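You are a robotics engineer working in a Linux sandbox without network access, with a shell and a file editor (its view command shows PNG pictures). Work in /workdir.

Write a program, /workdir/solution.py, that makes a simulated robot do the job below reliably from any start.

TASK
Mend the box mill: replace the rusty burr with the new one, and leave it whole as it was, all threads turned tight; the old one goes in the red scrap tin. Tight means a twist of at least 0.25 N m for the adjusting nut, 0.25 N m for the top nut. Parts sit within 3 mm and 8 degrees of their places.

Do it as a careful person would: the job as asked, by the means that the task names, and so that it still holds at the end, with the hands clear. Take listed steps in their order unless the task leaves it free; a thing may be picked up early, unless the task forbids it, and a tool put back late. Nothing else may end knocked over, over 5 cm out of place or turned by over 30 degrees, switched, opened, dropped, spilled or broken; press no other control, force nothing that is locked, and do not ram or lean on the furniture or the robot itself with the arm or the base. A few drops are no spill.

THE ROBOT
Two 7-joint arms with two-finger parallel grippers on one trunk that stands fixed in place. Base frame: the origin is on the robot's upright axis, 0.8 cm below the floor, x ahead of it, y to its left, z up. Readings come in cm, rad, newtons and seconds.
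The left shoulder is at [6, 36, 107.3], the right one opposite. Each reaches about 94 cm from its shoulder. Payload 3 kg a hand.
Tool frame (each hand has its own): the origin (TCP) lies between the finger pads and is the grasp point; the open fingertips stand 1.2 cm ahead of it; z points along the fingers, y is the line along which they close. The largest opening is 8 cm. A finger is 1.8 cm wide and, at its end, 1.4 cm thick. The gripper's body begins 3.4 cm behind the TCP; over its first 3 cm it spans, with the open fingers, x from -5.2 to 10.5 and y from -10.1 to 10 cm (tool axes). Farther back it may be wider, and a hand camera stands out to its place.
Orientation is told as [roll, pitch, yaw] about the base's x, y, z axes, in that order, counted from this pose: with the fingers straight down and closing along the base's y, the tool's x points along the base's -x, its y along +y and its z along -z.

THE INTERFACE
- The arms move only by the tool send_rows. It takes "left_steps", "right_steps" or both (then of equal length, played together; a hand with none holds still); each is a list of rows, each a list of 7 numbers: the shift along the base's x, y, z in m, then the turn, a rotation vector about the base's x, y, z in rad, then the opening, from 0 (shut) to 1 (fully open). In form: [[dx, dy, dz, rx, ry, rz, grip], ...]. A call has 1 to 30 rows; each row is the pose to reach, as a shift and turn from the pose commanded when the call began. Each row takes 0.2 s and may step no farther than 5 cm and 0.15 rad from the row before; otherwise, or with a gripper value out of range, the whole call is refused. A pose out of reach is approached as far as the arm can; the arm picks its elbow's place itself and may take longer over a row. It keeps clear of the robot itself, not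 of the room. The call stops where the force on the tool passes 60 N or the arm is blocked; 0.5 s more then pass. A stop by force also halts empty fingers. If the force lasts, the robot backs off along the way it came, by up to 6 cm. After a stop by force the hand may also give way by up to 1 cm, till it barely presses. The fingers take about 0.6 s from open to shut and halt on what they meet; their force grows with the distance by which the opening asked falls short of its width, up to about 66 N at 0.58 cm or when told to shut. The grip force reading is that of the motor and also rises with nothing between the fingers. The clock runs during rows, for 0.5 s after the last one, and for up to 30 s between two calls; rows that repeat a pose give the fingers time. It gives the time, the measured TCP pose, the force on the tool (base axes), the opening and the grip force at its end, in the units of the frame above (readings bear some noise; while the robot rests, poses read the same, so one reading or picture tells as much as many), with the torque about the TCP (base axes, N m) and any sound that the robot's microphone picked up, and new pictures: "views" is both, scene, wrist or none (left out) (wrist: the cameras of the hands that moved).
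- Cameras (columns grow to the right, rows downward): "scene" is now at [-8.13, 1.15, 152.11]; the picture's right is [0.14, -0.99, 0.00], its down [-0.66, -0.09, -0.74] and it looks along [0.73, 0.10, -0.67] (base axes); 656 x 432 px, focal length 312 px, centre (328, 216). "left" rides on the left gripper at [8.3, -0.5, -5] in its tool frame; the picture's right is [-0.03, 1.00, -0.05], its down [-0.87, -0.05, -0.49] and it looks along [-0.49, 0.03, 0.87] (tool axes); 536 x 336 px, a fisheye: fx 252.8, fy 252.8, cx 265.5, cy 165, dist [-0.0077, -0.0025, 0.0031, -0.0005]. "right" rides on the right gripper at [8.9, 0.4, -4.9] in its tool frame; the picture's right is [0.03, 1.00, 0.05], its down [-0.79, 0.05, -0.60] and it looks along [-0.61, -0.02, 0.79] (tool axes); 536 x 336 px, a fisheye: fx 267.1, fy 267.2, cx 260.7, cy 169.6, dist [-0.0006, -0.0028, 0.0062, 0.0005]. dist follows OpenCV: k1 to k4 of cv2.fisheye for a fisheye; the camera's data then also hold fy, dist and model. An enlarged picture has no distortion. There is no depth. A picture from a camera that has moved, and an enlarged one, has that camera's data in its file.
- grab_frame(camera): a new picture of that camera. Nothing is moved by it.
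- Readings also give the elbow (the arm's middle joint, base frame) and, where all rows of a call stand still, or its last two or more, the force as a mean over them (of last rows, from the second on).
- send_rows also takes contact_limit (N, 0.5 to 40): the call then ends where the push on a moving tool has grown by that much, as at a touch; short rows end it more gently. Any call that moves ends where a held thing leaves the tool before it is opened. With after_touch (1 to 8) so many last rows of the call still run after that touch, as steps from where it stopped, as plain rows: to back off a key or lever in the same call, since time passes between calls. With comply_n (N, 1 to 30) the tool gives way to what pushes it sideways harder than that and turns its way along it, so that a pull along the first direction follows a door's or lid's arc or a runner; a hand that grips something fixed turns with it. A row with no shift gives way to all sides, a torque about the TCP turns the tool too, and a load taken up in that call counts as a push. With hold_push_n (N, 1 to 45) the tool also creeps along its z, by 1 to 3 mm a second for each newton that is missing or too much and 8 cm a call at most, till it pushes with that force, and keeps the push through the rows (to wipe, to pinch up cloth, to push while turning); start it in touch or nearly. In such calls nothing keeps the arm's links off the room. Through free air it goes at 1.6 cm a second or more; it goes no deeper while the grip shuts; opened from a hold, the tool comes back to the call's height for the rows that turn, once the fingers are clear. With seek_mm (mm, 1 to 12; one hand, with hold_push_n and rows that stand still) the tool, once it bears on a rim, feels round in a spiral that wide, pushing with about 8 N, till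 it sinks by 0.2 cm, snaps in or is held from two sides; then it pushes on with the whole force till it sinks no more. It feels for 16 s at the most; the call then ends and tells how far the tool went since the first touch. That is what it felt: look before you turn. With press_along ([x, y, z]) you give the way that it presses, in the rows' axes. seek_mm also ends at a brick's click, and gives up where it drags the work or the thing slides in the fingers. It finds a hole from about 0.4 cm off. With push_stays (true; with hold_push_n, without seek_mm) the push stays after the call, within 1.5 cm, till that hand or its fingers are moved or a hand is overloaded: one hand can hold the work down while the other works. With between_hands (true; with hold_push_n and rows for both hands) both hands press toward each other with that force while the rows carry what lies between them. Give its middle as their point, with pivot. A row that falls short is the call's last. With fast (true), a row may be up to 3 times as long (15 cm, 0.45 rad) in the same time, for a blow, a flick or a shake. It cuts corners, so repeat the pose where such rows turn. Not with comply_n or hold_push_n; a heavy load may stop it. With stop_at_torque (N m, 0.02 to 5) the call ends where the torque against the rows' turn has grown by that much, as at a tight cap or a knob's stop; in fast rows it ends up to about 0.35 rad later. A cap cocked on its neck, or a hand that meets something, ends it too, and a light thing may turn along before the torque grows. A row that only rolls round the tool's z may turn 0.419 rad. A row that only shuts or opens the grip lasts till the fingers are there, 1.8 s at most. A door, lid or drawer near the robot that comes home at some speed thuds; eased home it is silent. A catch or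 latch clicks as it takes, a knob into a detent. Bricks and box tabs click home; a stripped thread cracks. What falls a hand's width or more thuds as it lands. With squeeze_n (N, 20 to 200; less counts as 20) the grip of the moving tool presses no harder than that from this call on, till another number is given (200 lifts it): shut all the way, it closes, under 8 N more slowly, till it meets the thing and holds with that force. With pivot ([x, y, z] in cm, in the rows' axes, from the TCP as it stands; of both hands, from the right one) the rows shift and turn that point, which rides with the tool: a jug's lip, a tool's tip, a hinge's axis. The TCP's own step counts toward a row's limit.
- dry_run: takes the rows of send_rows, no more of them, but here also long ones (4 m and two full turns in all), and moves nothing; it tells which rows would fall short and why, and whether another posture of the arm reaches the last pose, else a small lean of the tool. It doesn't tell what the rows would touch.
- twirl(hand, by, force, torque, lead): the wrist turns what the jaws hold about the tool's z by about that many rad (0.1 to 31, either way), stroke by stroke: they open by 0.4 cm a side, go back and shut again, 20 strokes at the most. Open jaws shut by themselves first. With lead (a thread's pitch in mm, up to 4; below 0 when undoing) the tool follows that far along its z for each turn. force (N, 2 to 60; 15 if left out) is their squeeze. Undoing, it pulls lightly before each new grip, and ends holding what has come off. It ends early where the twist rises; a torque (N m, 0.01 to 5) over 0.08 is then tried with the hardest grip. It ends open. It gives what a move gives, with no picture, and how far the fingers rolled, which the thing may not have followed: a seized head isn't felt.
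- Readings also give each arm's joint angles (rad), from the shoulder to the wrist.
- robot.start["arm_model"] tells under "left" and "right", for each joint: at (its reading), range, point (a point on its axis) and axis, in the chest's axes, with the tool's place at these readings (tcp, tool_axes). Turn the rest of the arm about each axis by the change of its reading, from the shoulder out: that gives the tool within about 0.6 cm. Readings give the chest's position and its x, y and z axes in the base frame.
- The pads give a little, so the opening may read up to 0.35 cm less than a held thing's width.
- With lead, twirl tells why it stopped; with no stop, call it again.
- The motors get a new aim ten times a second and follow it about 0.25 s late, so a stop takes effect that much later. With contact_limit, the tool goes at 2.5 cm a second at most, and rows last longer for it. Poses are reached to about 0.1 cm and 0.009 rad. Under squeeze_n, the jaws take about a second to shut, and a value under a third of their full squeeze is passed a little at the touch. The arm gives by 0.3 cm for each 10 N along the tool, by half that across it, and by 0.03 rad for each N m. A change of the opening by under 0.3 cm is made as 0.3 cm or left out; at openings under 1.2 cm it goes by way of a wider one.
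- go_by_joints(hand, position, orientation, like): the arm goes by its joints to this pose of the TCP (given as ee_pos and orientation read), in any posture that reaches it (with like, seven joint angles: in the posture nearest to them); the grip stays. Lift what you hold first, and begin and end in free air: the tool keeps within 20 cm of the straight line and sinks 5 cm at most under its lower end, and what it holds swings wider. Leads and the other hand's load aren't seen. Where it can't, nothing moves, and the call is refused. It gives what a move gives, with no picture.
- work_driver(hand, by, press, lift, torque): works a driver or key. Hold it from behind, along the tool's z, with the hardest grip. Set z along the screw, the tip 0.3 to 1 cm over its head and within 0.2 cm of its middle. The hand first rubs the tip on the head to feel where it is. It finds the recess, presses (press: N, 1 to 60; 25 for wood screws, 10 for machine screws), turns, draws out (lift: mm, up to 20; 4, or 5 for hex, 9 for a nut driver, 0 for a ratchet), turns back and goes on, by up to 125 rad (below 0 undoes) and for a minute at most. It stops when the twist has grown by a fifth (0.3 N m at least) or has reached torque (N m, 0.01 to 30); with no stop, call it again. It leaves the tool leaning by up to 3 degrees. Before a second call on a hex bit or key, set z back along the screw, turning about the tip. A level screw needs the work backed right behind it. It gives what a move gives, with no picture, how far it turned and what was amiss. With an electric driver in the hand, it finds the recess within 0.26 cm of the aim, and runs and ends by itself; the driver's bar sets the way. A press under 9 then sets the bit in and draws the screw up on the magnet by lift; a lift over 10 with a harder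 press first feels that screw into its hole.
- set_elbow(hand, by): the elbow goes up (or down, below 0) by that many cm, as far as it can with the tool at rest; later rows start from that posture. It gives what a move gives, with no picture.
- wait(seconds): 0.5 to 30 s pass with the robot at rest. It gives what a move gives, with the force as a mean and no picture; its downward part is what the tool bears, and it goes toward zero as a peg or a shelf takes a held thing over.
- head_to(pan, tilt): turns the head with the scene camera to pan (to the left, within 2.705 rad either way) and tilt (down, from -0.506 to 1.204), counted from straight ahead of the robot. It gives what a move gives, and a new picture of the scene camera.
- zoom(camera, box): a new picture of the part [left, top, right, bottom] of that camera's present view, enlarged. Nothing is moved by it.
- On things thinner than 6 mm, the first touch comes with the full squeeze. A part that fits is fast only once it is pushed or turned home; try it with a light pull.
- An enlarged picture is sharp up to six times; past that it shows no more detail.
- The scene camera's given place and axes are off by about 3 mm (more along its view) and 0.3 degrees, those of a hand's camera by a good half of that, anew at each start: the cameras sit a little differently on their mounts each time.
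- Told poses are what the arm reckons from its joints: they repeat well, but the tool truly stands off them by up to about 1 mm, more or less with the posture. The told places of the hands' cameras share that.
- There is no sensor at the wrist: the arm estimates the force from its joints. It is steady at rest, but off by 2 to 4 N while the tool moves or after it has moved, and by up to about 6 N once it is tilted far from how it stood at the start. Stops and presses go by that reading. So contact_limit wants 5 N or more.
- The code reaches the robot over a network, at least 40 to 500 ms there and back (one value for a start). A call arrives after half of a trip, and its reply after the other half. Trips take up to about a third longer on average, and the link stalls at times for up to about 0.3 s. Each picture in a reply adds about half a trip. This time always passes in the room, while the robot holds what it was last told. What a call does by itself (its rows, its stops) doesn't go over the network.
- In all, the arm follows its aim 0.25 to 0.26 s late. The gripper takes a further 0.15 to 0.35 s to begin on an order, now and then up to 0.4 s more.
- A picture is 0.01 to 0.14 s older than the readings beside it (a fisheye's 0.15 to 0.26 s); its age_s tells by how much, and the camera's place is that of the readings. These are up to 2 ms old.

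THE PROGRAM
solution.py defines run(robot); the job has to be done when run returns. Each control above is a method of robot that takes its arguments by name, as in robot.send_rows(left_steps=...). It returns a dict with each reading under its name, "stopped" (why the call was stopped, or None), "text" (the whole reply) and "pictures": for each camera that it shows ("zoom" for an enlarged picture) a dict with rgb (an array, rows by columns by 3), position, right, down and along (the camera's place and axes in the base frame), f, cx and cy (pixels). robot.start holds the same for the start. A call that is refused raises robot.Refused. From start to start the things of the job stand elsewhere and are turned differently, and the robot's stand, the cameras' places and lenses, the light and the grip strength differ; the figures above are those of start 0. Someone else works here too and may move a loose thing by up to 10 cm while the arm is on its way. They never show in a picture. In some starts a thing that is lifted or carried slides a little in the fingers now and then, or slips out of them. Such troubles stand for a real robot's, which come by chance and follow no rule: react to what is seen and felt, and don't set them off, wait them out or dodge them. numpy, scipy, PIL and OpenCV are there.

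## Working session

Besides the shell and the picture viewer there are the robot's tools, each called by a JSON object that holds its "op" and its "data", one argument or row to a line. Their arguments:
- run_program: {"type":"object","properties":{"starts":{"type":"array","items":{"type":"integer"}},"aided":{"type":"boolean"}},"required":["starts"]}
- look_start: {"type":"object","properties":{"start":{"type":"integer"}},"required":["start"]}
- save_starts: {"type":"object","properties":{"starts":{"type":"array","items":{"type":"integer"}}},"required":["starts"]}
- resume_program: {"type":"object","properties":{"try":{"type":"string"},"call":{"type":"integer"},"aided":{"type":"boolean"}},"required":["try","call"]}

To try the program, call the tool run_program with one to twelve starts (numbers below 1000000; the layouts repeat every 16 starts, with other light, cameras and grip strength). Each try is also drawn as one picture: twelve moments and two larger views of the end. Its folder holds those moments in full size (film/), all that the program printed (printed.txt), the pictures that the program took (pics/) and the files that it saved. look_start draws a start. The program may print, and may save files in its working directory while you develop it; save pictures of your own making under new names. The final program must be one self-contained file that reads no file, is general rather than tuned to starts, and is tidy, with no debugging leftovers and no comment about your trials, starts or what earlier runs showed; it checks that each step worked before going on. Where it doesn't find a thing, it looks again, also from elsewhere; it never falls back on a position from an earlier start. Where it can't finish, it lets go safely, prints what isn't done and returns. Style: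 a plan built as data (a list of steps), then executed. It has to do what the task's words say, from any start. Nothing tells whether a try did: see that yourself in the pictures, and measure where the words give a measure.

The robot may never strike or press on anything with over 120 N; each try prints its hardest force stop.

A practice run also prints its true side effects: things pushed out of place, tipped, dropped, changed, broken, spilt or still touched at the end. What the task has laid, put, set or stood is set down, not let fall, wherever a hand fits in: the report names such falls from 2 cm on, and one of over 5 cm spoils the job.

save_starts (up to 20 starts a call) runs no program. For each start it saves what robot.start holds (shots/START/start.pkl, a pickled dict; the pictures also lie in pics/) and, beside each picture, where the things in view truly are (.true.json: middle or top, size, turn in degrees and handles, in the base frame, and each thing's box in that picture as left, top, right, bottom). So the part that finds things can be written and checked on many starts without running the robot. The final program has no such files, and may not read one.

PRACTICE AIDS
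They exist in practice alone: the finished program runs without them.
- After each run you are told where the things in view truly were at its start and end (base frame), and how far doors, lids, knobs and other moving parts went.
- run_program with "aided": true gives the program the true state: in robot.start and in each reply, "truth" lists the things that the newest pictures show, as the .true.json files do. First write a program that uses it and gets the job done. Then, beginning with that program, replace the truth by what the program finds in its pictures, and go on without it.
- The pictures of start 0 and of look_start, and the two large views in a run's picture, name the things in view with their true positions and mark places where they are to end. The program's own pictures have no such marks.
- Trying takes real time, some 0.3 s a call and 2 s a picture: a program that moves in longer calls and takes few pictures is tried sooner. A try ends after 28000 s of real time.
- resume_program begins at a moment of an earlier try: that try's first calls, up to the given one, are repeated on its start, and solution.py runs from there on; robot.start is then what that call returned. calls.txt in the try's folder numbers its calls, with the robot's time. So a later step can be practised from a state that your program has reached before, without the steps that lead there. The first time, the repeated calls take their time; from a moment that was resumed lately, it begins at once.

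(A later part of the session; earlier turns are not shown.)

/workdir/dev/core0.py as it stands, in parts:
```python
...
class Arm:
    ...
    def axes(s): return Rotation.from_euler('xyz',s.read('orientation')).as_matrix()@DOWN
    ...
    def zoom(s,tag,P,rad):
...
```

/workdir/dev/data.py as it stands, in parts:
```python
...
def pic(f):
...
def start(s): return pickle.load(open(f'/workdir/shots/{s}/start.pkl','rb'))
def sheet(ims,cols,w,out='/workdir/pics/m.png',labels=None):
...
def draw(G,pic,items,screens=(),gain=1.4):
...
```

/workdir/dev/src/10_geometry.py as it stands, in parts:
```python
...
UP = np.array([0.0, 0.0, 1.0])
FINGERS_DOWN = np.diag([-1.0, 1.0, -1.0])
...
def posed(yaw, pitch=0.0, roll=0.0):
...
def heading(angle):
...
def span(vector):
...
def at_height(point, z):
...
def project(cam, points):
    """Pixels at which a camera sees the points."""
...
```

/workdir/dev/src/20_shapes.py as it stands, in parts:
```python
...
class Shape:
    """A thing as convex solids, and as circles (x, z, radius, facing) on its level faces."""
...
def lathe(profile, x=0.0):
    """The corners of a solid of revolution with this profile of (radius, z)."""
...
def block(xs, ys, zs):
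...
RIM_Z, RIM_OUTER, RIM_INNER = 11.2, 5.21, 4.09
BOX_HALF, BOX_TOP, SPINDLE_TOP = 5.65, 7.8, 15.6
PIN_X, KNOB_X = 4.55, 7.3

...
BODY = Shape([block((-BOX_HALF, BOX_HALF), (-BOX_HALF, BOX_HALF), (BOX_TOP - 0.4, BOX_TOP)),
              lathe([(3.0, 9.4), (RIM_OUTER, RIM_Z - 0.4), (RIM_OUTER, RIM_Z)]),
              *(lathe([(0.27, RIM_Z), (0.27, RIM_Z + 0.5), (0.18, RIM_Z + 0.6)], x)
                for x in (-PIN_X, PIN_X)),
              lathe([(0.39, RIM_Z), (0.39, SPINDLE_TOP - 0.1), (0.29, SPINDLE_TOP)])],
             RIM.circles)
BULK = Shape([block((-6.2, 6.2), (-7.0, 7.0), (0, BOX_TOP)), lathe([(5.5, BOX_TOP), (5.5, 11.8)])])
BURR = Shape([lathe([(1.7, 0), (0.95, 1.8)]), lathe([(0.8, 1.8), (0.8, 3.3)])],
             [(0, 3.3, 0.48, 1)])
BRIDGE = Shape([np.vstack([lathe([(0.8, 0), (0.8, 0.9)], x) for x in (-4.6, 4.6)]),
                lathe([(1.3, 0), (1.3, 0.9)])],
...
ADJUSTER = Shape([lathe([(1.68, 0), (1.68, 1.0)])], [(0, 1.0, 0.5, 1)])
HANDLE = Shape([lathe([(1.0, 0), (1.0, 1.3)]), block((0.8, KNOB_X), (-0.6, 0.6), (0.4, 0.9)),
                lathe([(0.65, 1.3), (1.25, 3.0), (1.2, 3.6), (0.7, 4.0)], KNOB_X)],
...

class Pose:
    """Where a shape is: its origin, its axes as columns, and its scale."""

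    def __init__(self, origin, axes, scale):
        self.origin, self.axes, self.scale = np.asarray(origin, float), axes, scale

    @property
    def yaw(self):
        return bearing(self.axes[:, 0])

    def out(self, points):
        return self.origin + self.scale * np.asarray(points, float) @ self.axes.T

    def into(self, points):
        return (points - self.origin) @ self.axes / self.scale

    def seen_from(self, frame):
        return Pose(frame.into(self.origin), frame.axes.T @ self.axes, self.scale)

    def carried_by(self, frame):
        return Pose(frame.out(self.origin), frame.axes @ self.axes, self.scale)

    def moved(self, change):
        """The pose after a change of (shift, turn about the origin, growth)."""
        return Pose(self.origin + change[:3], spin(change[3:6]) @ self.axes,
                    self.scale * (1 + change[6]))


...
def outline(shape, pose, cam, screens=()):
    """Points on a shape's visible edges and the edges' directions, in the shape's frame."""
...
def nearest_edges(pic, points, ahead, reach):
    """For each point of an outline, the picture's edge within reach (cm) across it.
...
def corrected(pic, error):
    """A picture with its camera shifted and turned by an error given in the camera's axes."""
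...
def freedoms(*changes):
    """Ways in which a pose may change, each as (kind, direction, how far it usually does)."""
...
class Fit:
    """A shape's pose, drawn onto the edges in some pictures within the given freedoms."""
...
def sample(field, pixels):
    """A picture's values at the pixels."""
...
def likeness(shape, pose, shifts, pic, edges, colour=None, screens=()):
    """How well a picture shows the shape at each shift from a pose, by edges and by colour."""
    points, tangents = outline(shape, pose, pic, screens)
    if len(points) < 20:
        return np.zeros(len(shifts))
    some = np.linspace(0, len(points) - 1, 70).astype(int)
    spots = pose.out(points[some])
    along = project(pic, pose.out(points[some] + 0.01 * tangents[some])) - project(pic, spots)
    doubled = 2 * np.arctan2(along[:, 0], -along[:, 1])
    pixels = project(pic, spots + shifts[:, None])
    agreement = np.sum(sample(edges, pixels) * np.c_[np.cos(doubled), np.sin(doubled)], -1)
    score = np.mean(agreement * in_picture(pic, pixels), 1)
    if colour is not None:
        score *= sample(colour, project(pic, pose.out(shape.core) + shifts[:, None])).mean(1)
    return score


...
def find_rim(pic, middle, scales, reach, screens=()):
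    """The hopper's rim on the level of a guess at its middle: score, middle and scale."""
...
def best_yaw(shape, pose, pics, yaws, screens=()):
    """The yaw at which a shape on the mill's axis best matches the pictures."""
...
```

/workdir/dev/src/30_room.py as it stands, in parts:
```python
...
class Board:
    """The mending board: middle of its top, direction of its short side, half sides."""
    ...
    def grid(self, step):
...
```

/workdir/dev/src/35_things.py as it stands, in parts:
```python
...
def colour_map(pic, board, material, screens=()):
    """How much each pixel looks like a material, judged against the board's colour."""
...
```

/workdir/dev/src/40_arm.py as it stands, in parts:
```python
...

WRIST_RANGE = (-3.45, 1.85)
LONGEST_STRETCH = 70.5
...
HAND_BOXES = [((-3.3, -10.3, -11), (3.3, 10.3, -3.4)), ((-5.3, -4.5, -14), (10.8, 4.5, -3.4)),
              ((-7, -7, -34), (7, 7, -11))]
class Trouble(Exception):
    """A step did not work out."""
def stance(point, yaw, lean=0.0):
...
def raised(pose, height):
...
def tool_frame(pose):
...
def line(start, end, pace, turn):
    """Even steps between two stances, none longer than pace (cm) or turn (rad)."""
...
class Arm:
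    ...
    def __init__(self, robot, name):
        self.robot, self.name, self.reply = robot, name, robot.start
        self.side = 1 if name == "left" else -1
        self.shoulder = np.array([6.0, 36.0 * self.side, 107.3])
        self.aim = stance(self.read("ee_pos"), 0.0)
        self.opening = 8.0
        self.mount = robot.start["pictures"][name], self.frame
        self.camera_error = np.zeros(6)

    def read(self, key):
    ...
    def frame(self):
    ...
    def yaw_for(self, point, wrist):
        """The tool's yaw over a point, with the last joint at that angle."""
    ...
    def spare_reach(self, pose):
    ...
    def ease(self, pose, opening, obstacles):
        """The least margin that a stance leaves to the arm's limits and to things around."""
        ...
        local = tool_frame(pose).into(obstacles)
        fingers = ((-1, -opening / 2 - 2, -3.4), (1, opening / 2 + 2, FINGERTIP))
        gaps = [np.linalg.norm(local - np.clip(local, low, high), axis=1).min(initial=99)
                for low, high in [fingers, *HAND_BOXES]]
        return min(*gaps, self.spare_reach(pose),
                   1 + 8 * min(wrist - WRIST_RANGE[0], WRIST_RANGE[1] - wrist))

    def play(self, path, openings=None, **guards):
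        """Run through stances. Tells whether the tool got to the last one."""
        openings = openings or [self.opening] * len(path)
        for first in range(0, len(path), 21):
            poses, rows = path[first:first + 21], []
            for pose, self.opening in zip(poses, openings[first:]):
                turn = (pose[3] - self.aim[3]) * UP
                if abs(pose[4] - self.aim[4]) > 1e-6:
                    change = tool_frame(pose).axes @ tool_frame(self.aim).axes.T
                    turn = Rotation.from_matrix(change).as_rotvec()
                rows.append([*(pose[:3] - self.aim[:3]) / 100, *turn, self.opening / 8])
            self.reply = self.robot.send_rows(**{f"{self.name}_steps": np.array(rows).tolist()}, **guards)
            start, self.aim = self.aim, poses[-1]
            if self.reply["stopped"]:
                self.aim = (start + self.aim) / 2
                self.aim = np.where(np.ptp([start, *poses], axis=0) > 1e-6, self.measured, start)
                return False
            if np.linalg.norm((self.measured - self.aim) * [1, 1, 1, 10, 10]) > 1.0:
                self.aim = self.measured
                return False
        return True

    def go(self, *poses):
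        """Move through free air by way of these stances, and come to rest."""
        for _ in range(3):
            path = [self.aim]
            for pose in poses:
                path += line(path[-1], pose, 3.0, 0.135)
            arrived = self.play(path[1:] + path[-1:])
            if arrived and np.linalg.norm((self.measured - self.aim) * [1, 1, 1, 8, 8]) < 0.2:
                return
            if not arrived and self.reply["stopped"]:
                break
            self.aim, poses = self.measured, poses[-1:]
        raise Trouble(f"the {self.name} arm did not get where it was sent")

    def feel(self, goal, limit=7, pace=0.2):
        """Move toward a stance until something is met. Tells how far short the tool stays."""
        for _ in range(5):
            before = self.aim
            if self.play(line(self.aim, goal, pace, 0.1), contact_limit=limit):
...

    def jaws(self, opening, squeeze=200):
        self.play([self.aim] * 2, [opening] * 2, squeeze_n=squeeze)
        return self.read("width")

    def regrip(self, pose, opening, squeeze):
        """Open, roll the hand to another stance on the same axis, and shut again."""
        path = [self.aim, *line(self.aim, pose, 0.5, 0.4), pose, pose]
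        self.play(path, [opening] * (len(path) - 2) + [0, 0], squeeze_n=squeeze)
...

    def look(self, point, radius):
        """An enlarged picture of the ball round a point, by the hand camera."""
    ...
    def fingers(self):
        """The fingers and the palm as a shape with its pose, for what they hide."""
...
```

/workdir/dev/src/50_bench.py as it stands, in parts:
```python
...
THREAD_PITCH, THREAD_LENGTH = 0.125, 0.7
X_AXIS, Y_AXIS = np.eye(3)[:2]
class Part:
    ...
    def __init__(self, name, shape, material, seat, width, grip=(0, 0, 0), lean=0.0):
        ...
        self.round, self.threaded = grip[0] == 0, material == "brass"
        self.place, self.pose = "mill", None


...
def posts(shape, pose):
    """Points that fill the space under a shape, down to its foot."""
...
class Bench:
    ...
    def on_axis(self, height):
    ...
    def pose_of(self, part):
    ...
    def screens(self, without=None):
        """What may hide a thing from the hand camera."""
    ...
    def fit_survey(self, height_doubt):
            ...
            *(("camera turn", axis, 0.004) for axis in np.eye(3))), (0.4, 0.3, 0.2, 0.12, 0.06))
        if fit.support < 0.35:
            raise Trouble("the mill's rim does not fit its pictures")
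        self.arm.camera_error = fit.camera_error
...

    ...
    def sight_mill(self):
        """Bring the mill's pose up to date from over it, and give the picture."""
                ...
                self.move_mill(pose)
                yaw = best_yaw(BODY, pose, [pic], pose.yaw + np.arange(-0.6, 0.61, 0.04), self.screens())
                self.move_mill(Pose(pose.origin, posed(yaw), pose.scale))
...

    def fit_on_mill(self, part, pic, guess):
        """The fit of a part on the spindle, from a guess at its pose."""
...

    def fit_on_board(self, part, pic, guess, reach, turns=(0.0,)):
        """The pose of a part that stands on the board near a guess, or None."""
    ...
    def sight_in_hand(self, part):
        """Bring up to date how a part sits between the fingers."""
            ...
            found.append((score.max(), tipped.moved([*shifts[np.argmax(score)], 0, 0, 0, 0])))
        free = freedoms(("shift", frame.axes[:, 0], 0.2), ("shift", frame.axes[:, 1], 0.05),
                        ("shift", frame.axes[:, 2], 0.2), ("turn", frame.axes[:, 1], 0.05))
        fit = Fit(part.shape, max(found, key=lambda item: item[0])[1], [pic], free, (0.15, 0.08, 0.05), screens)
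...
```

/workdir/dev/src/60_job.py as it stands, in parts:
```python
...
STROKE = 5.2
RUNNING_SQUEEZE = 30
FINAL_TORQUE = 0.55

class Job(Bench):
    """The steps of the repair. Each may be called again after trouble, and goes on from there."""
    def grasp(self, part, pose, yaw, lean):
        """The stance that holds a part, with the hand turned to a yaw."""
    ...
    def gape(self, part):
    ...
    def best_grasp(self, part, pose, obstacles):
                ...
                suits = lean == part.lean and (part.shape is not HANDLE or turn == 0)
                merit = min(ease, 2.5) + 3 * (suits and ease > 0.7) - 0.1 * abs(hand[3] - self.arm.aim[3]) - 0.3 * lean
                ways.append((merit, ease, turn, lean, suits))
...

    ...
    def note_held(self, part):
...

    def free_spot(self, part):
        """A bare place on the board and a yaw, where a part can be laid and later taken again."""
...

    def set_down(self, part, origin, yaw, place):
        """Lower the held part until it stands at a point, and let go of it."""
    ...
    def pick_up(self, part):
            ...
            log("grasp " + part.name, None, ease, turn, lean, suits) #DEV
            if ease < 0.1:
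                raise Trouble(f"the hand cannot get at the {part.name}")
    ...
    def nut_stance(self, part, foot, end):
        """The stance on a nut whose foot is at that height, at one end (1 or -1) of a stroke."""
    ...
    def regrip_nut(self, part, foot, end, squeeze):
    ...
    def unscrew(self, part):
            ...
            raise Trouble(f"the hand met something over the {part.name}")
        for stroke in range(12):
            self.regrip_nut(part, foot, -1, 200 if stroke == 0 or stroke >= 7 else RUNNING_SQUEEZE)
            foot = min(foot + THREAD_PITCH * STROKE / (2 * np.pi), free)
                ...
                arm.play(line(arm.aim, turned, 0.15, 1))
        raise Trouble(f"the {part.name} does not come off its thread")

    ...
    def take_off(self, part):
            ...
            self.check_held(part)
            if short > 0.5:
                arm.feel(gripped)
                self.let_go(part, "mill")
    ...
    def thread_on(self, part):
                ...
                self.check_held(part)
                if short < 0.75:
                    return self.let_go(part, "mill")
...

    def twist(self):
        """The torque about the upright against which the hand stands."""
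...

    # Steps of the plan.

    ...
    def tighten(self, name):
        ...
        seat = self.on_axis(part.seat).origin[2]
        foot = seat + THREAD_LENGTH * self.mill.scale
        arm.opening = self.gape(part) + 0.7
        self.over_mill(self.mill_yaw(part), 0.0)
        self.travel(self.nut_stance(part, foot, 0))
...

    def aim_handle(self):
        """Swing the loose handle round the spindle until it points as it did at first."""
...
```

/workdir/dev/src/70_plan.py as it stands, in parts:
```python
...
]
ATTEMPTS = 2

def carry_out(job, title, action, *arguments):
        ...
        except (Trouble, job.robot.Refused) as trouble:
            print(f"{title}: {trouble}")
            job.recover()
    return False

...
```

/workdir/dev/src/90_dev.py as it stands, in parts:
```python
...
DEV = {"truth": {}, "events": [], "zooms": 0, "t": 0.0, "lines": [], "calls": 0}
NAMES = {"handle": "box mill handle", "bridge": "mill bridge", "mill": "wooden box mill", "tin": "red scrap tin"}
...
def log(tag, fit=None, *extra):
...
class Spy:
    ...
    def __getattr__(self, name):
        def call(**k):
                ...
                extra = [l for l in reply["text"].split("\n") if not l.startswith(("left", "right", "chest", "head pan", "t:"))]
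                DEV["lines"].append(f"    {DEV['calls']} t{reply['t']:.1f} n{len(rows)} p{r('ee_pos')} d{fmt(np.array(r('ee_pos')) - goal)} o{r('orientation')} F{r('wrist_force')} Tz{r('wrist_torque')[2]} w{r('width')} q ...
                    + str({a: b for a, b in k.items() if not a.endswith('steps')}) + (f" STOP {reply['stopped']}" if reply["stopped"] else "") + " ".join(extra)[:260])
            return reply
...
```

```bash
cd /workdir && cat > dev/ev.py <<'E'
import sys,os,time; sys.path.insert(0,'/workdir/dev')
from data import *
for f in sorted(glob.glob('/workdir/dev/src/*.py')): exec(open(f).read())
np.set_printoptions(precision=2,suppress=True,linewidth=200)
class R: pass
def events(run):
    files=sorted(glob.glob(f'/workdir/runs/{run}/pics/*zoom.png'),key=lambda f:int(f.split('/')[-1].split('_')[0]))
    E=pickle.load(open(f'/workdir/runs/{run}/events.pkl','rb'))
    for e in E: e['file']=files[e['zoom']-1] if e['zoom']<=len(files) else None; e['run']=run
    return E
_S=start(0)
def rebuild(e):
    r=R(); r.start=_S; j=Job(r); P=lambda p:p and Pose(p[0].copy(),p[1].copy(),p[2])
    j.mill=P(e['mill']); j.tin=P(e['tin']); j.board=Board(*e['board']); j.arm=j.arms[e['arm']=='right']; j.crank=0
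    j.arm.reply=e['reply']; j.arm.aim=e['aim']; j.arm.camera_error=e['error']
    for n,(pl,p) in e['parts'].items(): j.parts[n].place=pl; j.parts[n].pose=P(p)
    p=corrected(pic(e['file']),e['error']); j.arm.look=lambda *a:p
    return j,p
def true(e,n): return e['truth'].get(NAMES.get(n,n))
def partname(e): return next((n for n in ("top nut", "handle", "adjusting nut", "bridge", "rusty burr", "new burr") if e['tag'].endswith(n)),None)
def show(e,gain=1.5):
    j,p=rebuild(e); n=partname(e)
    return draw(globals(),p,[(j.parts[n].shape if n else BODY,Pose(*e['fit']))] if e['fit'] else [],[j.arm.fingers()],gain)
E
cat > /tmp/a.py <<'E'
exec(open('/workdir/dev/ev.py').read())
E=events('015_start0'); print(len(glob.glob('runs/015_start0/pics/*zoom.png')))
S=[e for e in E if e['fit'] and ((e['tag'].startswith('in hand') and e['zoom'] in(12,51,23,29,44,33)) or (e['zoom'],e['tag']) in((42,'on board handle'),(43,'mill')))]
sheet([show(e) for e in S],4,360,labels=[e['tag'] for e in S])
E
python3 /tmp/a.py
```

```text
54
```

View /workdir/pics/m.png

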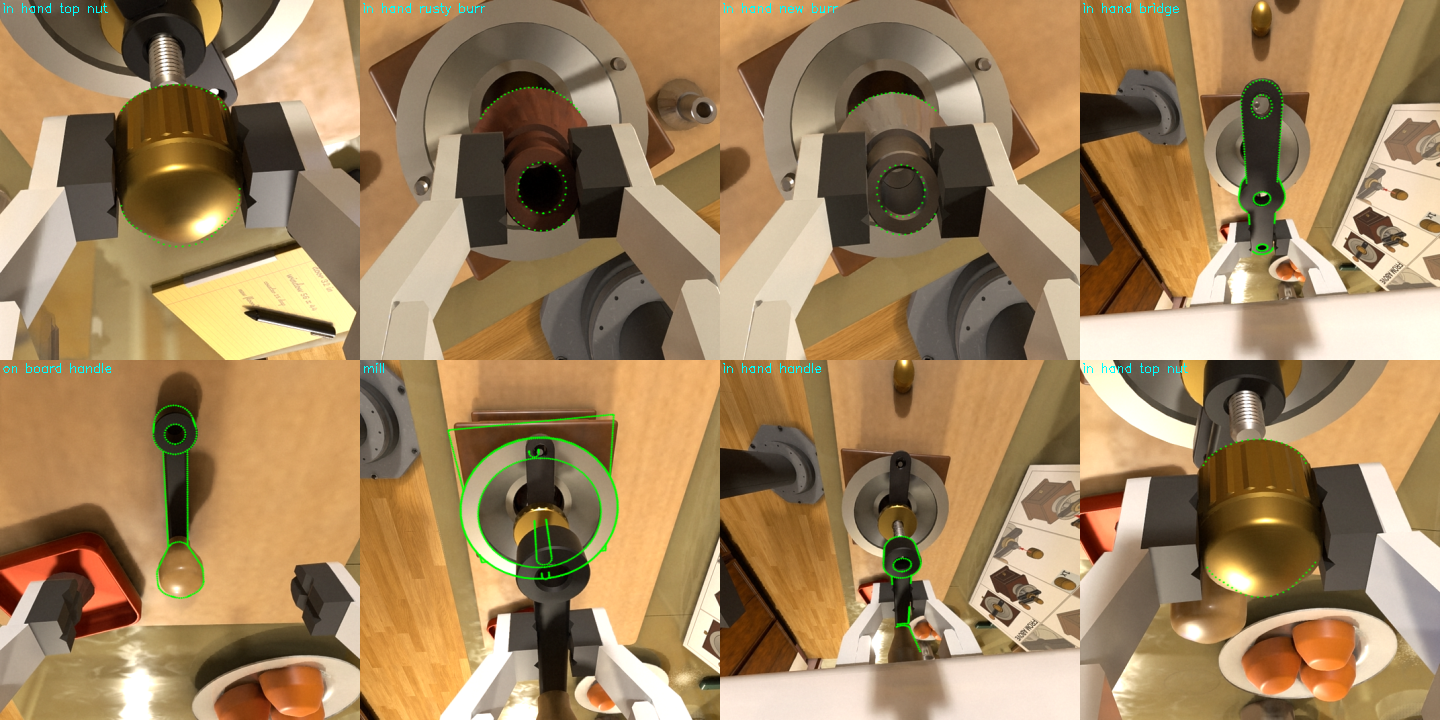

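```bash
cd /workdir && cat > dev/t_refine.py <<'E'
exec(open('/workdir/dev/ev.py').read())
from scipy.optimize import minimize
E=[e for r in sys.argv[2:] for e in events(r)]; name=sys.argv[1]
def mk_top(v): return Shape([lathe([(v[0],0),(v[0],v[1]),(v[2],1.6),(v[3],1.8),(v[4],1.98),(0.1,v[5])])])
def mk_burr(v): return Shape([lathe([(v[0],0),(v[0],abs(v[5])+.01),(v[1],1.8)]),lathe([(v[2],1.8),(v[2],v[3])])],[(0,v[3],v[4],1),(0,v[3],v[2],1)])
def mk_handle(v): return Shape([lathe([(v[0],0),(v[0],1.3)]),block((.8,7.3),(-v[1],v[1]),(v[2],v[3])),lathe([(v[5],1.3),(v[6],2.9),(v[7],3.5),(v[8],4.0)],v[9])],[(0,1.3,v[4],1)])
mk,v0={'top nut':(mk_top,[1.15,1.2,1.1,.9,.55,2.1]),'burr':(mk_burr,[1.7,.95,.8,3.3,.48,.1]),'handle':(mk_handle,[1,.55,.4,.9,.48,.65,1.25,1.2,.7,7.3])}[name]
D=[]; seen=set()
for e in E:
    if e['fit'] and e['tag'].endswith(name):
        n=partname(e); j,p=rebuild(e); P=Pose(*e['fit']); t=true(e,n); part=j.parts[n]
        if n=='rusty burr' and 'mill' in e['tag']: continue
        if e['tag'].startswith('in hand'):
            if n=='handle': continue
            P=j.pose_of(part); free=freedoms(*[('shift',a,.012) for a in np.eye(3)])
        elif n=='handle':
            if 'mill' in e['tag'] and P.axes[2,2]>.997: continue
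            free=freedoms(('shift',X_AXIS,.05),('shift',Y_AXIS,.05),('turn',UP,.03),('turn',P.axes[:,1],.02 if 'mill' in e['tag'] else 1e-4))
            if 'mill' in e['tag']: P.origin=j.on_axis(13.23).origin
        else:
            P=Pose(at_height(t['centre'],t['foot_top_z'][0]),np.eye(3),P.scale); free=freedoms(('shift',X_AXIS,.03),('shift',Y_AXIS,.03))
        D.append((e,p,P,free,j.screens(part) if 'hand ' not in e['tag'] else [j.arm.fingers()]))
def score(v,verbose=False):
    sh=mk(v); tot=0
    for e,p,P,free,scr in D:
        f=Fit(sh,P,[p],free,(.12,),scr); pts,tan=outline(sh,f.pose,p,scr)
        ed,nm,di=nearest_edges(p,f.pose.out(pts),f.pose.out(pts+.01*tan),.1)
        r=np.sum((project(p,f.pose.out(pts))-ed)*nm,1); s=np.mean(di/(1+(r/.03)**2)); tot+=s
        if verbose: print(' ',e['zoom'],e['tag'],round(s,2),f.pose.origin-P.origin)
    return -tot/len(D)
v=np.array(v0); best=score(v); print(best)
for step in (.06,.06,.03,.03,.015):
    for i in range(len(v)):
        for d in (step,-step):
            w=v.copy(); w[i]+=d; s=score(w)
            if s<best-3e-4: best,v=s,w; break
np.set_printoptions(precision=3); print(name,v,score(v,True))
E
(timeout 550 python3 dev/t_refine.py "top nut" 015_start0; timeout 300 python3 dev/t_refine.py burr 015_start0) > /tmp/o1 2>&1 & timeout 550 python3 dev/t_refine.py handle 015_start0; wait; cat /tmp/o1
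```

```text
-0.49296565178477936
  10 on mill handle 0.63 [-0.01   0.057  0.   ]
  16 on mill handle 0.58 [-0.018  0.04   0.   ]
  42 on board handle 0.61 [ 0.011 -0.011  0.   ]
  46 on mill handle 0.61 [-0.01   0.043  0.   ]
  47 on mill handle 0.6 [-0.007  0.042  0.   ]
  48 on mill handle 0.58 [-0.012  0.041  0.   ]
handle [1.03  0.55  0.49  1.05  0.42  0.71  1.25  1.14  0.58  7.165] -0.601545903402141
-0.5776490586546505
  11 on mill top nut 0.56 [-0.031 -0.001  0.   ]
  12 in hand top nut 0.61 [-0.     0.003  0.004]
  14 on board top nut 0.63 [0.015 0.002 0.   ]
  15 on board top nut 0.54 [-0.007  0.032  0.   ]
  49 on board top nut 0.7 [-0.017  0.019  0.   ]
  51 in hand top nut 0.67 [-0.001 -0.002  0.   ]
  52 on mill top nut 0.63 [ 0.02  -0.002  0.   ]
  54 on mill top nut 0.63 [ 0.013 -0.001  0.   ]
top nut [1.165 1.14  1.085 0.96  0.55  2.1  ] -0.6221017208266562
-0.4802033077023274
  8 on board new burr 0.56 [-0.024 -0.051  0.   ]
  23 in hand rusty burr 0.7 [ 0.007  0.004 -0.   ]
  26 on board new burr 0.72 [-0.013  0.008  0.   ]
  27 on board new burr 0.78 [0.025 0.022 0.   ]
  29 in hand new burr 0.39 [-0.007  0.001  0.002]
  30 on mill new burr 0.25 [-0.009  0.004  0.   ]
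burr [1.73  0.95  0.8   3.165 0.435 0.01 ] -0.5676607421903979
```

```bash
cd /workdir && cat > dev/sub.py <<'E'
def edit(path,*pairs):
    path='/workdir/dev/src/'+path; s=open(path).read()
    for a,b in zip(pairs[::2],pairs[1::2]):
        if isinstance(a,tuple):
            i=s.index(a[0]); k=s.index(a[1],i+1); s=s[:i]+b+s[k:]
        else:
            assert s.count(a)==1,(s.count(a),a); s=s.replace(a,b)
    open(path,'w').write(s)
E
python3 - <<'E'
exec(open('/workdir/dev/sub.py').read())
edit('20_shapes.py',
('BURR = Shape(','BRIDGE = '),'''BURR = Shape([lathe([(1.72, 0), (0.95, 1.8)]), lathe([(0.8, 1.8), (0.8, 3.2)])],
             [(0, 3.2, 0.44, 1), (0, 3.2, 0.8, 1)])
''',
('HANDLE = Shape(','\n\nclass Pose'),'''HANDLE = Shape([lathe([(1.02, 0), (1.02, 1.3)]), block((0.8, KNOB_X), (-0.55, 0.55), (0.5, 1.05)),
                lathe([(0.7, 1.3), (1.25, 2.9), (1.15, 3.5), (0.6, 4.0)], KNOB_X)],
               [(0, 1.3, 0.44, 1)])
TOP_NUT = Shape([lathe([(1.165, 0), (1.165, 1.14), (1.085, 1.6), (0.96, 1.8), (0.55, 1.98), (0.1, 2.1)])])
''',
'PIN_X, KNOB_X = 4.55, 7.3','PIN_X, KNOB_X = 4.55, 7.2',
'some = np.linspace(0, len(points) - 1, 70).astype(int)','some = np.linspace(0, len(points) - 1, 70 if len(shifts) > 1 else 500).astype(int)')
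edit('40_arm.py',
'WRIST_RANGE = (-3.45, 1.85)','WRIST_RANGE = (-3.35, 1.95)',
'''        self.opening = 8.0
''','''        self.commanded_axes, self.opening = FINGERS_DOWN, 8.0
''',
'''        return min(*gaps, self''','''        flange = tool_frame(pose).out([0, 0, -21])
        forearm = flange + np.outer(np.linspace(0.1, 0.5, 9), self.shoulder - flange)
        gaps.append(np.linalg.norm(obstacles[:, None] - forearm, axis=2).min(initial=99) - 8)
        return min(*gaps, self''',
('    def play(','    def feel('),'''    def play(self, path, openings=None, **guards):
        """Run through stances. Tells whether the tool got to the last one."""
        openings = openings or [self.opening] * len(path)
        for first in range(0, len(path), 30):
            poses, rows = path[first:first + 30], []
            for pose, self.opening in zip(poses, openings[first:]):
                turn = Rotation.from_matrix(tool_frame(pose).axes @ self.commanded_axes.T).as_rotvec()
                if abs(pose[3] - self.aim[3] - turn[2]) > np.pi:
                    turn *= 1 - 2 * np.pi / np.linalg.norm(turn)
                rows.append([*(pose[:3] - self.aim[:3]) / 100, *turn, self.opening / 8])
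            self.reply = self.robot.send_rows(**{f"{self.name}_steps": np.array(rows).tolist()}, **guards)
            start, self.aim, stop = self.aim, poses[-1], self.reply["stopped"] or ""
            strayed = np.linalg.norm((self.measured - self.aim) * [1, 1, 1, 10, 10]) > 1.0
            if "row's line" in stop:
                way = self.aim - start
                self.aim = start + way * ((self.measured - start) @ way) / max(way @ way, 1e-9)
            elif stop or strayed:
                self.aim = (start + self.aim) / 2
                self.aim, self.commanded_axes = self.measured, self.frame.axes
                if "left the tool" in stop:
                    raise Trouble("the part slipped out of the fingers")
                return False
            self.commanded_axes = tool_frame(self.aim).axes
            if stop:
                return False
        return True

    def go(self, *poses):
        """Move through free air by way of these stances, and come to rest."""
        for _ in range(3):
            path = [self.aim]
            for pose in poses:
                path += line(path[-1], pose, 3.0, 0.135)
            arrived = self.play(path[1:] + path[-1:])
            if self.reply["stopped"]:
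                break
            askew = Rotation.from_matrix(self.frame.axes @ self.commanded_axes.T).magnitude()
            if arrived and np.linalg.norm(self.frame.origin - self.aim[:3]) < 0.16 and askew < 0.013:
                return
            self.aim, self.commanded_axes, poses = self.measured, self.frame.axes, poses[-1:]
        raise Trouble(f"the {self.name} arm did not get where it was sent")

''',
('        path = [self.aim, *line(self.aim, pose, 0.5','        return self.read("width")\n\n    def look'),'''        centred = stance(pose[:3], self.aim[3], pose[4])
        path = [self.aim, *line(self.aim, centred, 0.5, 0.1), *line(centred, pose, 1, 0.4), pose, pose]
        self.play(path, [opening] * (len(path) - 2) + [0, 0], squeeze_n=squeeze)
''')
edit('50_bench.py',
'''free = freedoms(("shift", frame.axes[:, 0], 0.2), ("shift", frame.axes[:, 1], 0.05),
                        ("shift", frame.axes[:, 2], 0.2), ("turn", frame.axes[:, 1], 0.05))''',
'''free = freedoms(*(("shift", axis, 0.05) for axis in frame.axes.T), ("turn", frame.axes[:, 1], 0.015))''',
'best_yaw(BODY, pose, [pic], pose.yaw + np.arange(-0.6, 0.61, 0.04), self.screens())','best_yaw(BODY, pose, [pic], pose.yaw + np.arange(-0.6, 0.61, 0.025), self.screens())')
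edit('60_job.py',
'''RUNNING_SQUEEZE = 30
FINAL_TORQUE = 0.55''','''RUNNING_GRIP = 140
FINAL_TORQUE, LEAST_TORQUE = 0.55, 0.35''',
'merit = min(ease, 2.5) + 3 * (suits and ease > 0.7) - 0.1 * abs(hand[3] - self.arm.aim[3]) - 0.3 * lean',
'''merit = (min(ease, 2.0) + 3 * (suits and ease > 0.7)
                         - 0.1 * abs(hand[3] - self.arm.aim[3]) - 0.6 * lean)''',
('    def free_spot(','    def set_down('),'''    def spot_among(self, part, obstacles, margin):
        """A bare place on the board and a yaw, where a part can be laid and later taken again."""
        low = obstacles[obstacles[:, 2] < self.board.middle[2] + 5, :2]
        nearest, bare = cKDTree(low), colour_map(self.overview, self.board, "board")
        footprint = np.vstack(part.shape.solids)[::4] * [1, 1, 0]
        spots = []
        for point in self.board.grid(1.5):
            behind = (point - self.board.middle) @ heading(self.board.yaw)
            if nearest.query(point[:2])[0] < margin + 2:
                continue
            for wrist in np.arange(-3.1, 1.71, 0.6 if part.round else 0.3):
                yaw = self.arm.yaw_for(point, wrist)
                pose = Pose(point, posed(yaw), self.mill.scale)
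                inset = self.board.inset(pose.out(footprint)).min()
                if inset > 1.5:
                    spots.append((0.1 * span(point - self.mill.origin) + 0.25 * max(0.0, behind)
                                  + 0.15 * abs(yaw - self.arm.aim[3]) + 0.4 * max(0.0, 6 - inset), pose))
        for _, pose in sorted(spots, key=lambda item: item[0]):
            foot, hand = pose.out(footprint), self.grasp(part, pose, pose.yaw, part.lean)
            if (self.arm.spare_reach(hand) > margin
                    and nearest.query(foot[:, :2])[0].min() > margin + 1
                    and sample(bare, project(self.overview, foot)).mean() > 0.7
                    and self.arm.ease(hand, self.gape(part), obstacles) > margin):
                return pose
        return None

    def free_spot(self, part):
        """A place for a part; if it can be, one that leaves room for the long parts still to come."""
        for margin, waiting in ((1.4, ["bridge", "handle"]), (0.6, ["bridge", "handle"]), (0.6, [])):
            obstacles = self.obstacles(part)
            for other in [self.parts[name] for name in waiting if self.parts[name].place == "mill"] + [part]:
                pose = self.spot_among(other, obstacles, margin)
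                if pose is None:
                    break
                if other is part:
                    return pose
                fingers = pose.out(other.grip + np.outer([-2.5, 2.5], Y_AXIS))
                obstacles = np.vstack([obstacles, posts(other.shape, pose), fingers])
        raise Trouble(f"there is no room on the board for the {part.name}")

''',
('        for stroke in range(12):\n            self.regrip_nut(part, foot, -1','        raise Trouble(f"the {part.name} does not come'),
'''        unloaded = arm.read("wrist_force")[2]
        for stroke in range(13):
            self.regrip_nut(part, foot, -1, 200 if stroke == 0 or stroke >= 7 else RUNNING_GRIP / part.width)
            foot = min(foot + THREAD_PITCH * STROKE / (2 * np.pi), free)
            arm.play(line(arm.aim, self.nut_stance(part, foot, 1), 1, 0.4))
            if stroke >= 7:
                turned = arm.aim
                arm.play(line(turned, raised(turned, 0.5), 0.15, 0.1))
                log("pull " + part.name, None, unloaded, arm.read("wrist_force")[2]) #DEV
                if arm.read("wrist_force")[2] > unloaded - 5:
                    part.pose = self.on_axis(part.seat + THREAD_LENGTH + 0.5 / self.mill.scale)
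                    return self.note_held(part)
                arm.play(line(arm.aim, turned, 0.15, 0.1))
''',
'''            if short > 0.5:
                arm.feel(gripped)''','''            if short > 0.5 or not self.mill_stands():
                arm.feel(gripped)''',
'if short < 0.75:','if short < (1.1 if part.shape is BURR else 0.75):',
('    def twist(','    # Steps of the plan'),'''    def turn_tight(self, part, foot):
        """Turn a nut on in small steps, bearing down on the mill. Gives the twist it ends with."""
        arm = self.arm
        self.regrip_nut(part, foot + 0.15, 0, 200)
        arm.play(line(arm.aim, raised(arm.aim, -0.3), 0.15, 0.1))
        slack, twists = arm.read("wrist_torque")[2], []
        for step in range(14):
            arm.play(line(arm.aim, arm.aim - [0, 0, 0, 0.025, 0], 1, 0.015))
            twists.append(arm.read("wrist_torque")[2] - slack)
            recent = np.mean(twists[-3:])
            if twists[-1] > 1.5 * FINAL_TORQUE or step > 1 and recent > FINAL_TORQUE or step > 4 and recent < 0.15:
                break
        log("twists " + part.name, None, slack, twists) #DEV
        return max(recent, twists[-1] - 0.2)

''',
('        for stroke in range(12):\n            self.regrip_nut(part, foot, 1','    def aim_handle'),
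'''        twist = 0.0
        for stroke in range(14):
            self.regrip_nut(part, foot, 1, RUNNING_GRIP / part.width)
            begin, end = arm.aim, self.nut_stance(part, max(foot - 0.1 - 0.1 * (stroke == 0), seat), -1)
            turn, torque = (0.4, 0.5) if part.run_on < 4 * 2 * np.pi else (0.125, 0.3)
            ran_through = arm.play(line(begin, end, 1, turn), stop_at_torque=torque)
            part.run_on += begin[3] - arm.aim[3]
            foot = seat + max(0.0, THREAD_LENGTH * self.mill.scale - THREAD_PITCH * part.run_on / (2 * np.pi))
            if not ran_through or part.run_on > 7 * 2 * np.pi:
                log("run on " + part.name, None, part.run_on / (2 * np.pi), self.mill.scale) #DEV
                twist = self.turn_tight(part, foot)
                if twist > 0.2:
                    break
        arm.jaws(self.gape(part))
        arm.go(raised(arm.aim, self.travel_height - arm.aim[2]))
        arm.jaws(8)
        fit = self.fit_on_mill(part, self.sight_mill(), self.on_axis(part.seat))
        part.pose = self.on_axis(part.seat)
        if twist < LEAST_TORQUE:
            raise Trouble(f"the {name} is not tight")

''',
'''        foot = seat + THREAD_LENGTH * self.mill.scale
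        arm.opening = self.gape(part) + 0.7
''','''        foot = seat + max(0.0, THREAD_LENGTH * self.mill.scale - THREAD_PITCH * part.run_on / (2 * np.pi))
        arm.opening = self.gape(part) + 0.7
''')
edit('50_bench.py','self.place, self.pose = "mill", None','self.place, self.pose, self.run_on = "mill", None, 0.0',
'''    def fit_on_mill(''','''    def mill_stands(self):
        """Whether the mill is still where it was, and has not come up with a part."""
        middle = self.mill.out(RIM_Z * UP)
        score = find_rim(self.arm.look(middle, 7), middle, [self.mill.scale], 0.4, self.screens())[0]
        log("stands", None, score) #DEV
        return score > 0.35

    def fit_on_mill(''')
edit('90_dev.py',"q7 {r('joint angles')[6]} \"","q7 {r('joint angles')[6]} e{np.round(r('elbow')).astype(int)} \"",
'(f" STOP {reply[\'stopped\']}" if reply["stopped"] else "") + " ".join(extra)[:260]','(" STOP " if reply["stopped"] else " ") + " ".join(extra)[:260]')
edit('70_plan.py','ATTEMPTS = 2','ATTEMPTS = 3','''            print(f"{title}: {trouble}")
''','''            print(f"{title}: {trouble}")
            log(f"TROUBLE {trouble} / {title}") #DEV
''')
E
cat > dev/t_again.py <<'E'
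exec(open('/workdir/dev/ev.py').read())
for r in sys.argv[2:]:
  for e in events(r):
    if not e['tag'].startswith(sys.argv[1]) or not e['fit']: continue
    j,p=rebuild(e); DEV['job']=j; DEV['truth']=e['truth']; DEV['zooms']=e['zoom']; DEV['lines']=[]; n=partname(e)
    j.travel=lambda *a:None
    try:
        if e['tag']=='mill': j.sight_mill()
        elif e['tag'].startswith('in hand'): j.sight_in_hand(j.parts[n])
        elif e['tag'].startswith('on board'): j.fit_on_board(j.parts[n],p,Pose(*e['fit']),1.5)
    except Trouble as t: print(t)
    if e['tag']=='mill': print(round(np.degrees(j.mill.yaw)-true(e,'mill')['yaw'],1),end=' ')
    else: print(r[4:],DEV['lines'][0][6:])
E
python3 dev/t_again.py mill 015_start0; python3 dev/t_again.py 'in hand' 015_start0; python3 dev/t_again.py 'on board h' 015_start0;  python3 dev/t_plan.py 1 17 3 8 0 6 10 11 5| cut -c1-150
```

```text
1.1 1.1 0.2 1.3 1.0 0.3 0.4 0.4 0.4 0.9 1.0 1.0 1.0 1.3 1.4 1.5 1.3 1.4 1.3 1.3 1.3 1.4 1.4 -0.2 start0 z12] in hand top nut sup 0.84 yaw -71.8 tilt 0.1 err [ 0.01  0.12 -0.07] true yaw 41.0 tilt 0 | [-0.17  0.    0.07] -0.0
start0 z17] in hand handle sup 0.58 yaw -70.8 tilt 4.9 err [-0.   -0.1  -0.15] true yaw -71.0 tilt 7 | [-0.15 -0.02  0.15] -0.05
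start0 z19] in hand adjusting nut sup 0.99 yaw -71.7 tilt 0.0 err [ 0.04  0.1  -0.09] true yaw 153.0 tilt 0 | [-0.04  0.02  0.08] 0.0
start0 z21] in hand bridge sup 0.70 yaw -72.0 tilt 0.3 err [-0.04  0.    0.01] true yaw -72.0 tilt 0 | [ 0.06 -0.    0.02] -0.01
start0 z23] in hand rusty burr sup 0.81 yaw 169.5 tilt 0.2 err [-0.06  0.01 -0.2 ] true yaw -76.0 tilt 0 | [-0.05 -0.01  0.06] 0.0
start0 z29] in hand new burr sup 0.69 yaw -100.3 tilt 2.6 err [-0.06  0.03  0.08] true yaw -77.0 tilt 1 | [-0.13  0.04 -0.12] -0.05
start0 z33] in hand bridge sup 0.71 yaw -72.7 tilt 0.1 err [-0.01  0.05  0.02] true yaw -73.0 tilt 0 | [0.02 0.01 0.03] -0.0
start0 z37] in hand adjusting nut sup 0.94 yaw -76.0 tilt 0.1 err [ 0.02 -0.01 -0.01] true yaw 156.0 tilt 0 | [-0.06  0.    0.07] 0.0
start0 z44] in hand handle sup 0.52 yaw -71.6 tilt 2.9 err [ 0.02 -0.11 -0.05] true yaw -72.0 tilt 0 | [-0.26 -0.04  0.28] -0.05
start0 z51] in hand top nut sup 0.83 yaw 14.0 tilt 0.1 err [ 0.02 -0.17 -0.12] true yaw -93.0 tilt 0 | [-0.17 -0.    0.13] -0.0
start0 z42] on board handle sup 0.69 yaw -73.0 tilt 0.0 err [-0.04 -0.05  0.03] true yaw -73.0 tilt 0 | 0.72
1 r -8.9 [-11. -19.]i3 [  6. -20.]i7 [  6. -26.]i4 [ 1. 17.]i6 burr [ -7. -12.] [0.87 4.91 0.68 1.  ] [1.6, 1.8, 1.6, 1.6] 4.2
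17 r -8.9 [  8. -24.]i6 [ 2. 19.]i6 [13. -9.]i4 [  5. -15.]i10 burr [ -7. -12.] [1.11 4.52 0.68 1.  ] [2.2, 1.4, 1.1, 2.0] 5.2
3 r 3.1 [-15. -16.]i5 [  3. -21.]i5 [-7. 15.]i3 [ -4. -17.]i13 burr [-11.  -9.] [1.15 3.34 0.68 1.  ] [2.0, 2.3, 2.0, 1.2] 4.1
8 r -6.6 [ -4. -17.]i7 [-3. 18.]i4 [ 10. -11.]i9 [  4. -16.]i15 burr [ -8. -14.] [2.1  3.14 0.68 1.  ] [1.8, 1.8, 2.5, 1.7] 4.5
0 l -16.2 [ -0. -19.]i6 [-3. 18.]i10 [ 0. 22.]i7 [  7. -15.]i13 burr [ -4. -12.] [0.63 4.32 0.9  0.  ] [1.3, 2.5, 2.6, 1.3] 4.1
6 l -8.6 [-1. 19.]i5 [ 4. 17.]i7 [10. 12.]i11 [  2. -17.]i11 burr [ -3. -12.] [1.88 3.93 0.9  0.  ] [2.5, 1.6, 1.5, 1.6] 3.4
10 l -23.5 [-7. 13.]i8 [  6. -17.]i14 [-12.  14.]i5 [  1. -22.]i8 burr [  3. -12.] [0.97 4.91 0.68 1.  ] [1.7, 1.6, 2.2, 1.5] 3.3
11 l -6.8 [-9. 13.]i7 [-7. 18.]i8 [-11. -14.]i4 [ 0. 18.]i13 burr [-12.   0.] [2.17 3.34 0.9  0.  ] [1.4, 2.5, 1.3, 1.6] 3.5
5 l -22.2 [  3. -22.]i5 [ 10. -14.]i14 [-4. 22.]i8 [ 1. 16.]i11 burr [  4. -16.] [1.13 5.11 0.68 1.  ] [1.4, 1.4, 3.9, 1.8] 4.2
```

```bash
cd /workdir && python3 - <<'E'
exec(open('/workdir/dev/sub.py').read())
edit('20_shapes.py','lathe([(1.02, 0), (1.02, 1.3)])','lathe([(1.0, 0), (1.0, 1.3)])','[(0, 1.3, 0.44, 1)]','[(0, 1.3, 0.46, 1)]',
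'lathe([(1.165, 0), (1.165, 1.14), (1.085, 1.6), (0.96, 1.8), (0.55, 1.98), (0.1, 2.1)])','lathe([(1.15, 0), (1.15, 1.14), (1.07, 1.58), (0.94, 1.77), (0.55, 1.97), (0.1, 2.08)])',
'(0, 3.2, 0.44, 1), (0, 3.2, 0.8, 1)','(0, 3.25, 0.46, 1), (0, 3.25, 0.8, 1)','(0.8, 3.2)])','(0.8, 3.25)])','(1.72, 0)','(1.71, 0)')
edit('40_arm.py',('        gaps = [np.linalg','        flange ='),'''        gaps = []
        for low, high in [fingers, *HAND_BOXES]:
            outside = np.maximum(low - local, local - high)
            distance = np.linalg.norm(outside.clip(0), axis=1) + outside.max(1).clip(max=0)
            gaps.append(distance.min(initial=99))
''','min(initial=99) - 8)','min(initial=99) - 7)')
edit('50_bench.py',('        free = freedoms(*(("shift", axis, 0.05)','        if fit.support < 0.35:\n            raise Trouble(f"the {part.name} sits'),
'''        slid = Fit(part.shape, max(found, key=lambda item: item[0])[1], [pic], freedoms(
            *(("shift", axis, 0.05) for axis in frame.axes.T), ("turn", frame.axes[:, 1], 0.015)),
            (0.15, 0.08, 0.05), screens)
        stayed = Fit(part.shape, pose, [pic], freedoms(
            ("shift", pic["right"], 0.02), ("shift", frame.axes[:, 2], 0.02), ("shift", frame.axes[:, 0], 0.01),
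            ("grow", [1], 0.01)), (0.1, 0.06, 0.05), screens)
        log("in hand " + part.name, slid, (slid.pose.origin - pose.origin) @ frame.axes, Rotation.from_matrix(slid.pose.axes @ pose.axes.T).as_rotvec() @ frame.axes[:, 1], "stayed", stayed.support, (stayed.pose.origin - pose.origin) @ frame.axes) #DEV
        stayed.pose.scale = pose.scale
        fit = stayed if stayed.support > 0.85 * slid.support else slid
''')
edit('60_job.py','if ease < 0.1:','if ease < -0.8:')
E
python3 dev/t_again.py 'in hand' 015_start0 | cut -d' ' -f2-; python3 dev/t_plan.py 0 6 | cut -c1-150;  cat dev/src/*.py > solution.py
```

```text
z12] in hand top nut sup 0.84 yaw -71.8 tilt 0.1 err [-0.01 -0.01  0.03] true yaw 41.0 tilt 0 | [-0.04 -0.   -0.04] -0.0 stayed 0.44 [-0.  0. -0.]
z17] in hand handle sup 0.53 yaw -70.8 tilt 5.1 err [-0.02 -0.07 -0.1 ] true yaw -71.0 tilt 7 | [-0.09 -0.03  0.09] -0.05 stayed 0.63 [-0.   -0.01 -0.  ]
z19] in hand adjusting nut sup 0.99 yaw -71.7 tilt 0.0 err [ 0.04  0.1  -0.09] true yaw 153.0 tilt 0 | [-0.04  0.02  0.08] 0.0 stayed 0.62 [ 0.   -0.    0.01]
z21] in hand bridge sup 0.70 yaw -72.0 tilt 0.3 err [-0.04  0.    0.01] true yaw -72.0 tilt 0 | [ 0.06 -0.    0.02] -0.01 stayed 0.69 [ 0. -0.  0.]
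z23] in hand rusty burr sup 0.91 yaw 169.5 tilt 0.2 err [-0.02  0.   -0.13] true yaw -76.0 tilt 0 | [ 0.01 -0.01  0.06] 0.0 stayed 0.47 [ 0. -0.  0.]
z29] in hand new burr sup 0.65 yaw -100.3 tilt 2.8 err [-0.03  0.04  0.1 ] true yaw -77.0 tilt 1 | [-0.12  0.03 -0.1 ] -0.05 stayed 0.59 [-0.  0. -0.]
z33] in hand bridge sup 0.71 yaw -72.7 tilt 0.1 err [-0.01  0.05  0.02] true yaw -73.0 tilt 0 | [0.02 0.01 0.03] -0.0 stayed 0.67 [-0.  0.  0.]
z37] in hand adjusting nut sup 0.94 yaw -76.0 tilt 0.1 err [ 0.02 -0.01 -0.01] true yaw 156.0 tilt 0 | [-0.06  0.    0.07] 0.0 stayed 0.96 [0. 0. 0.]
z44] in hand handle sup 0.52 yaw -71.6 tilt 2.7 err [-0.01 -0.02  0.06] true yaw -72.0 tilt 0 | [-0.14 -0.03  0.15] -0.04 stayed 0.48 [ 0.   -0.01  0.  ]
z51] in hand top nut sup 0.76 yaw 14.0 tilt 2.9 err [-0.01 -0.09 -0.06] true yaw -93.0 tilt 0 | [-0.13  0.    0.05] -0.05 stayed 0.83 [-0. -0. -0.]
0 l -16.2 [ 1. 18.]i12 [-5. 18.]i9 [-9. 22.]i6 [  7. -15.]i13 burr [ -4. -12.] [1.74 4.91 0.9  0.  ] [1.2, 1.2, 2.8, 1.3] 3.7
6 l -8.6 [-1. 19.]i5 [ 4. 17.]i7 [10. 12.]i11 [  2. -17.]i11 burr [ -3. -12.] [1.88 3.93 0.9  0.  ] [2.5, 1.6, 1.5, 1.5] 3.6
```

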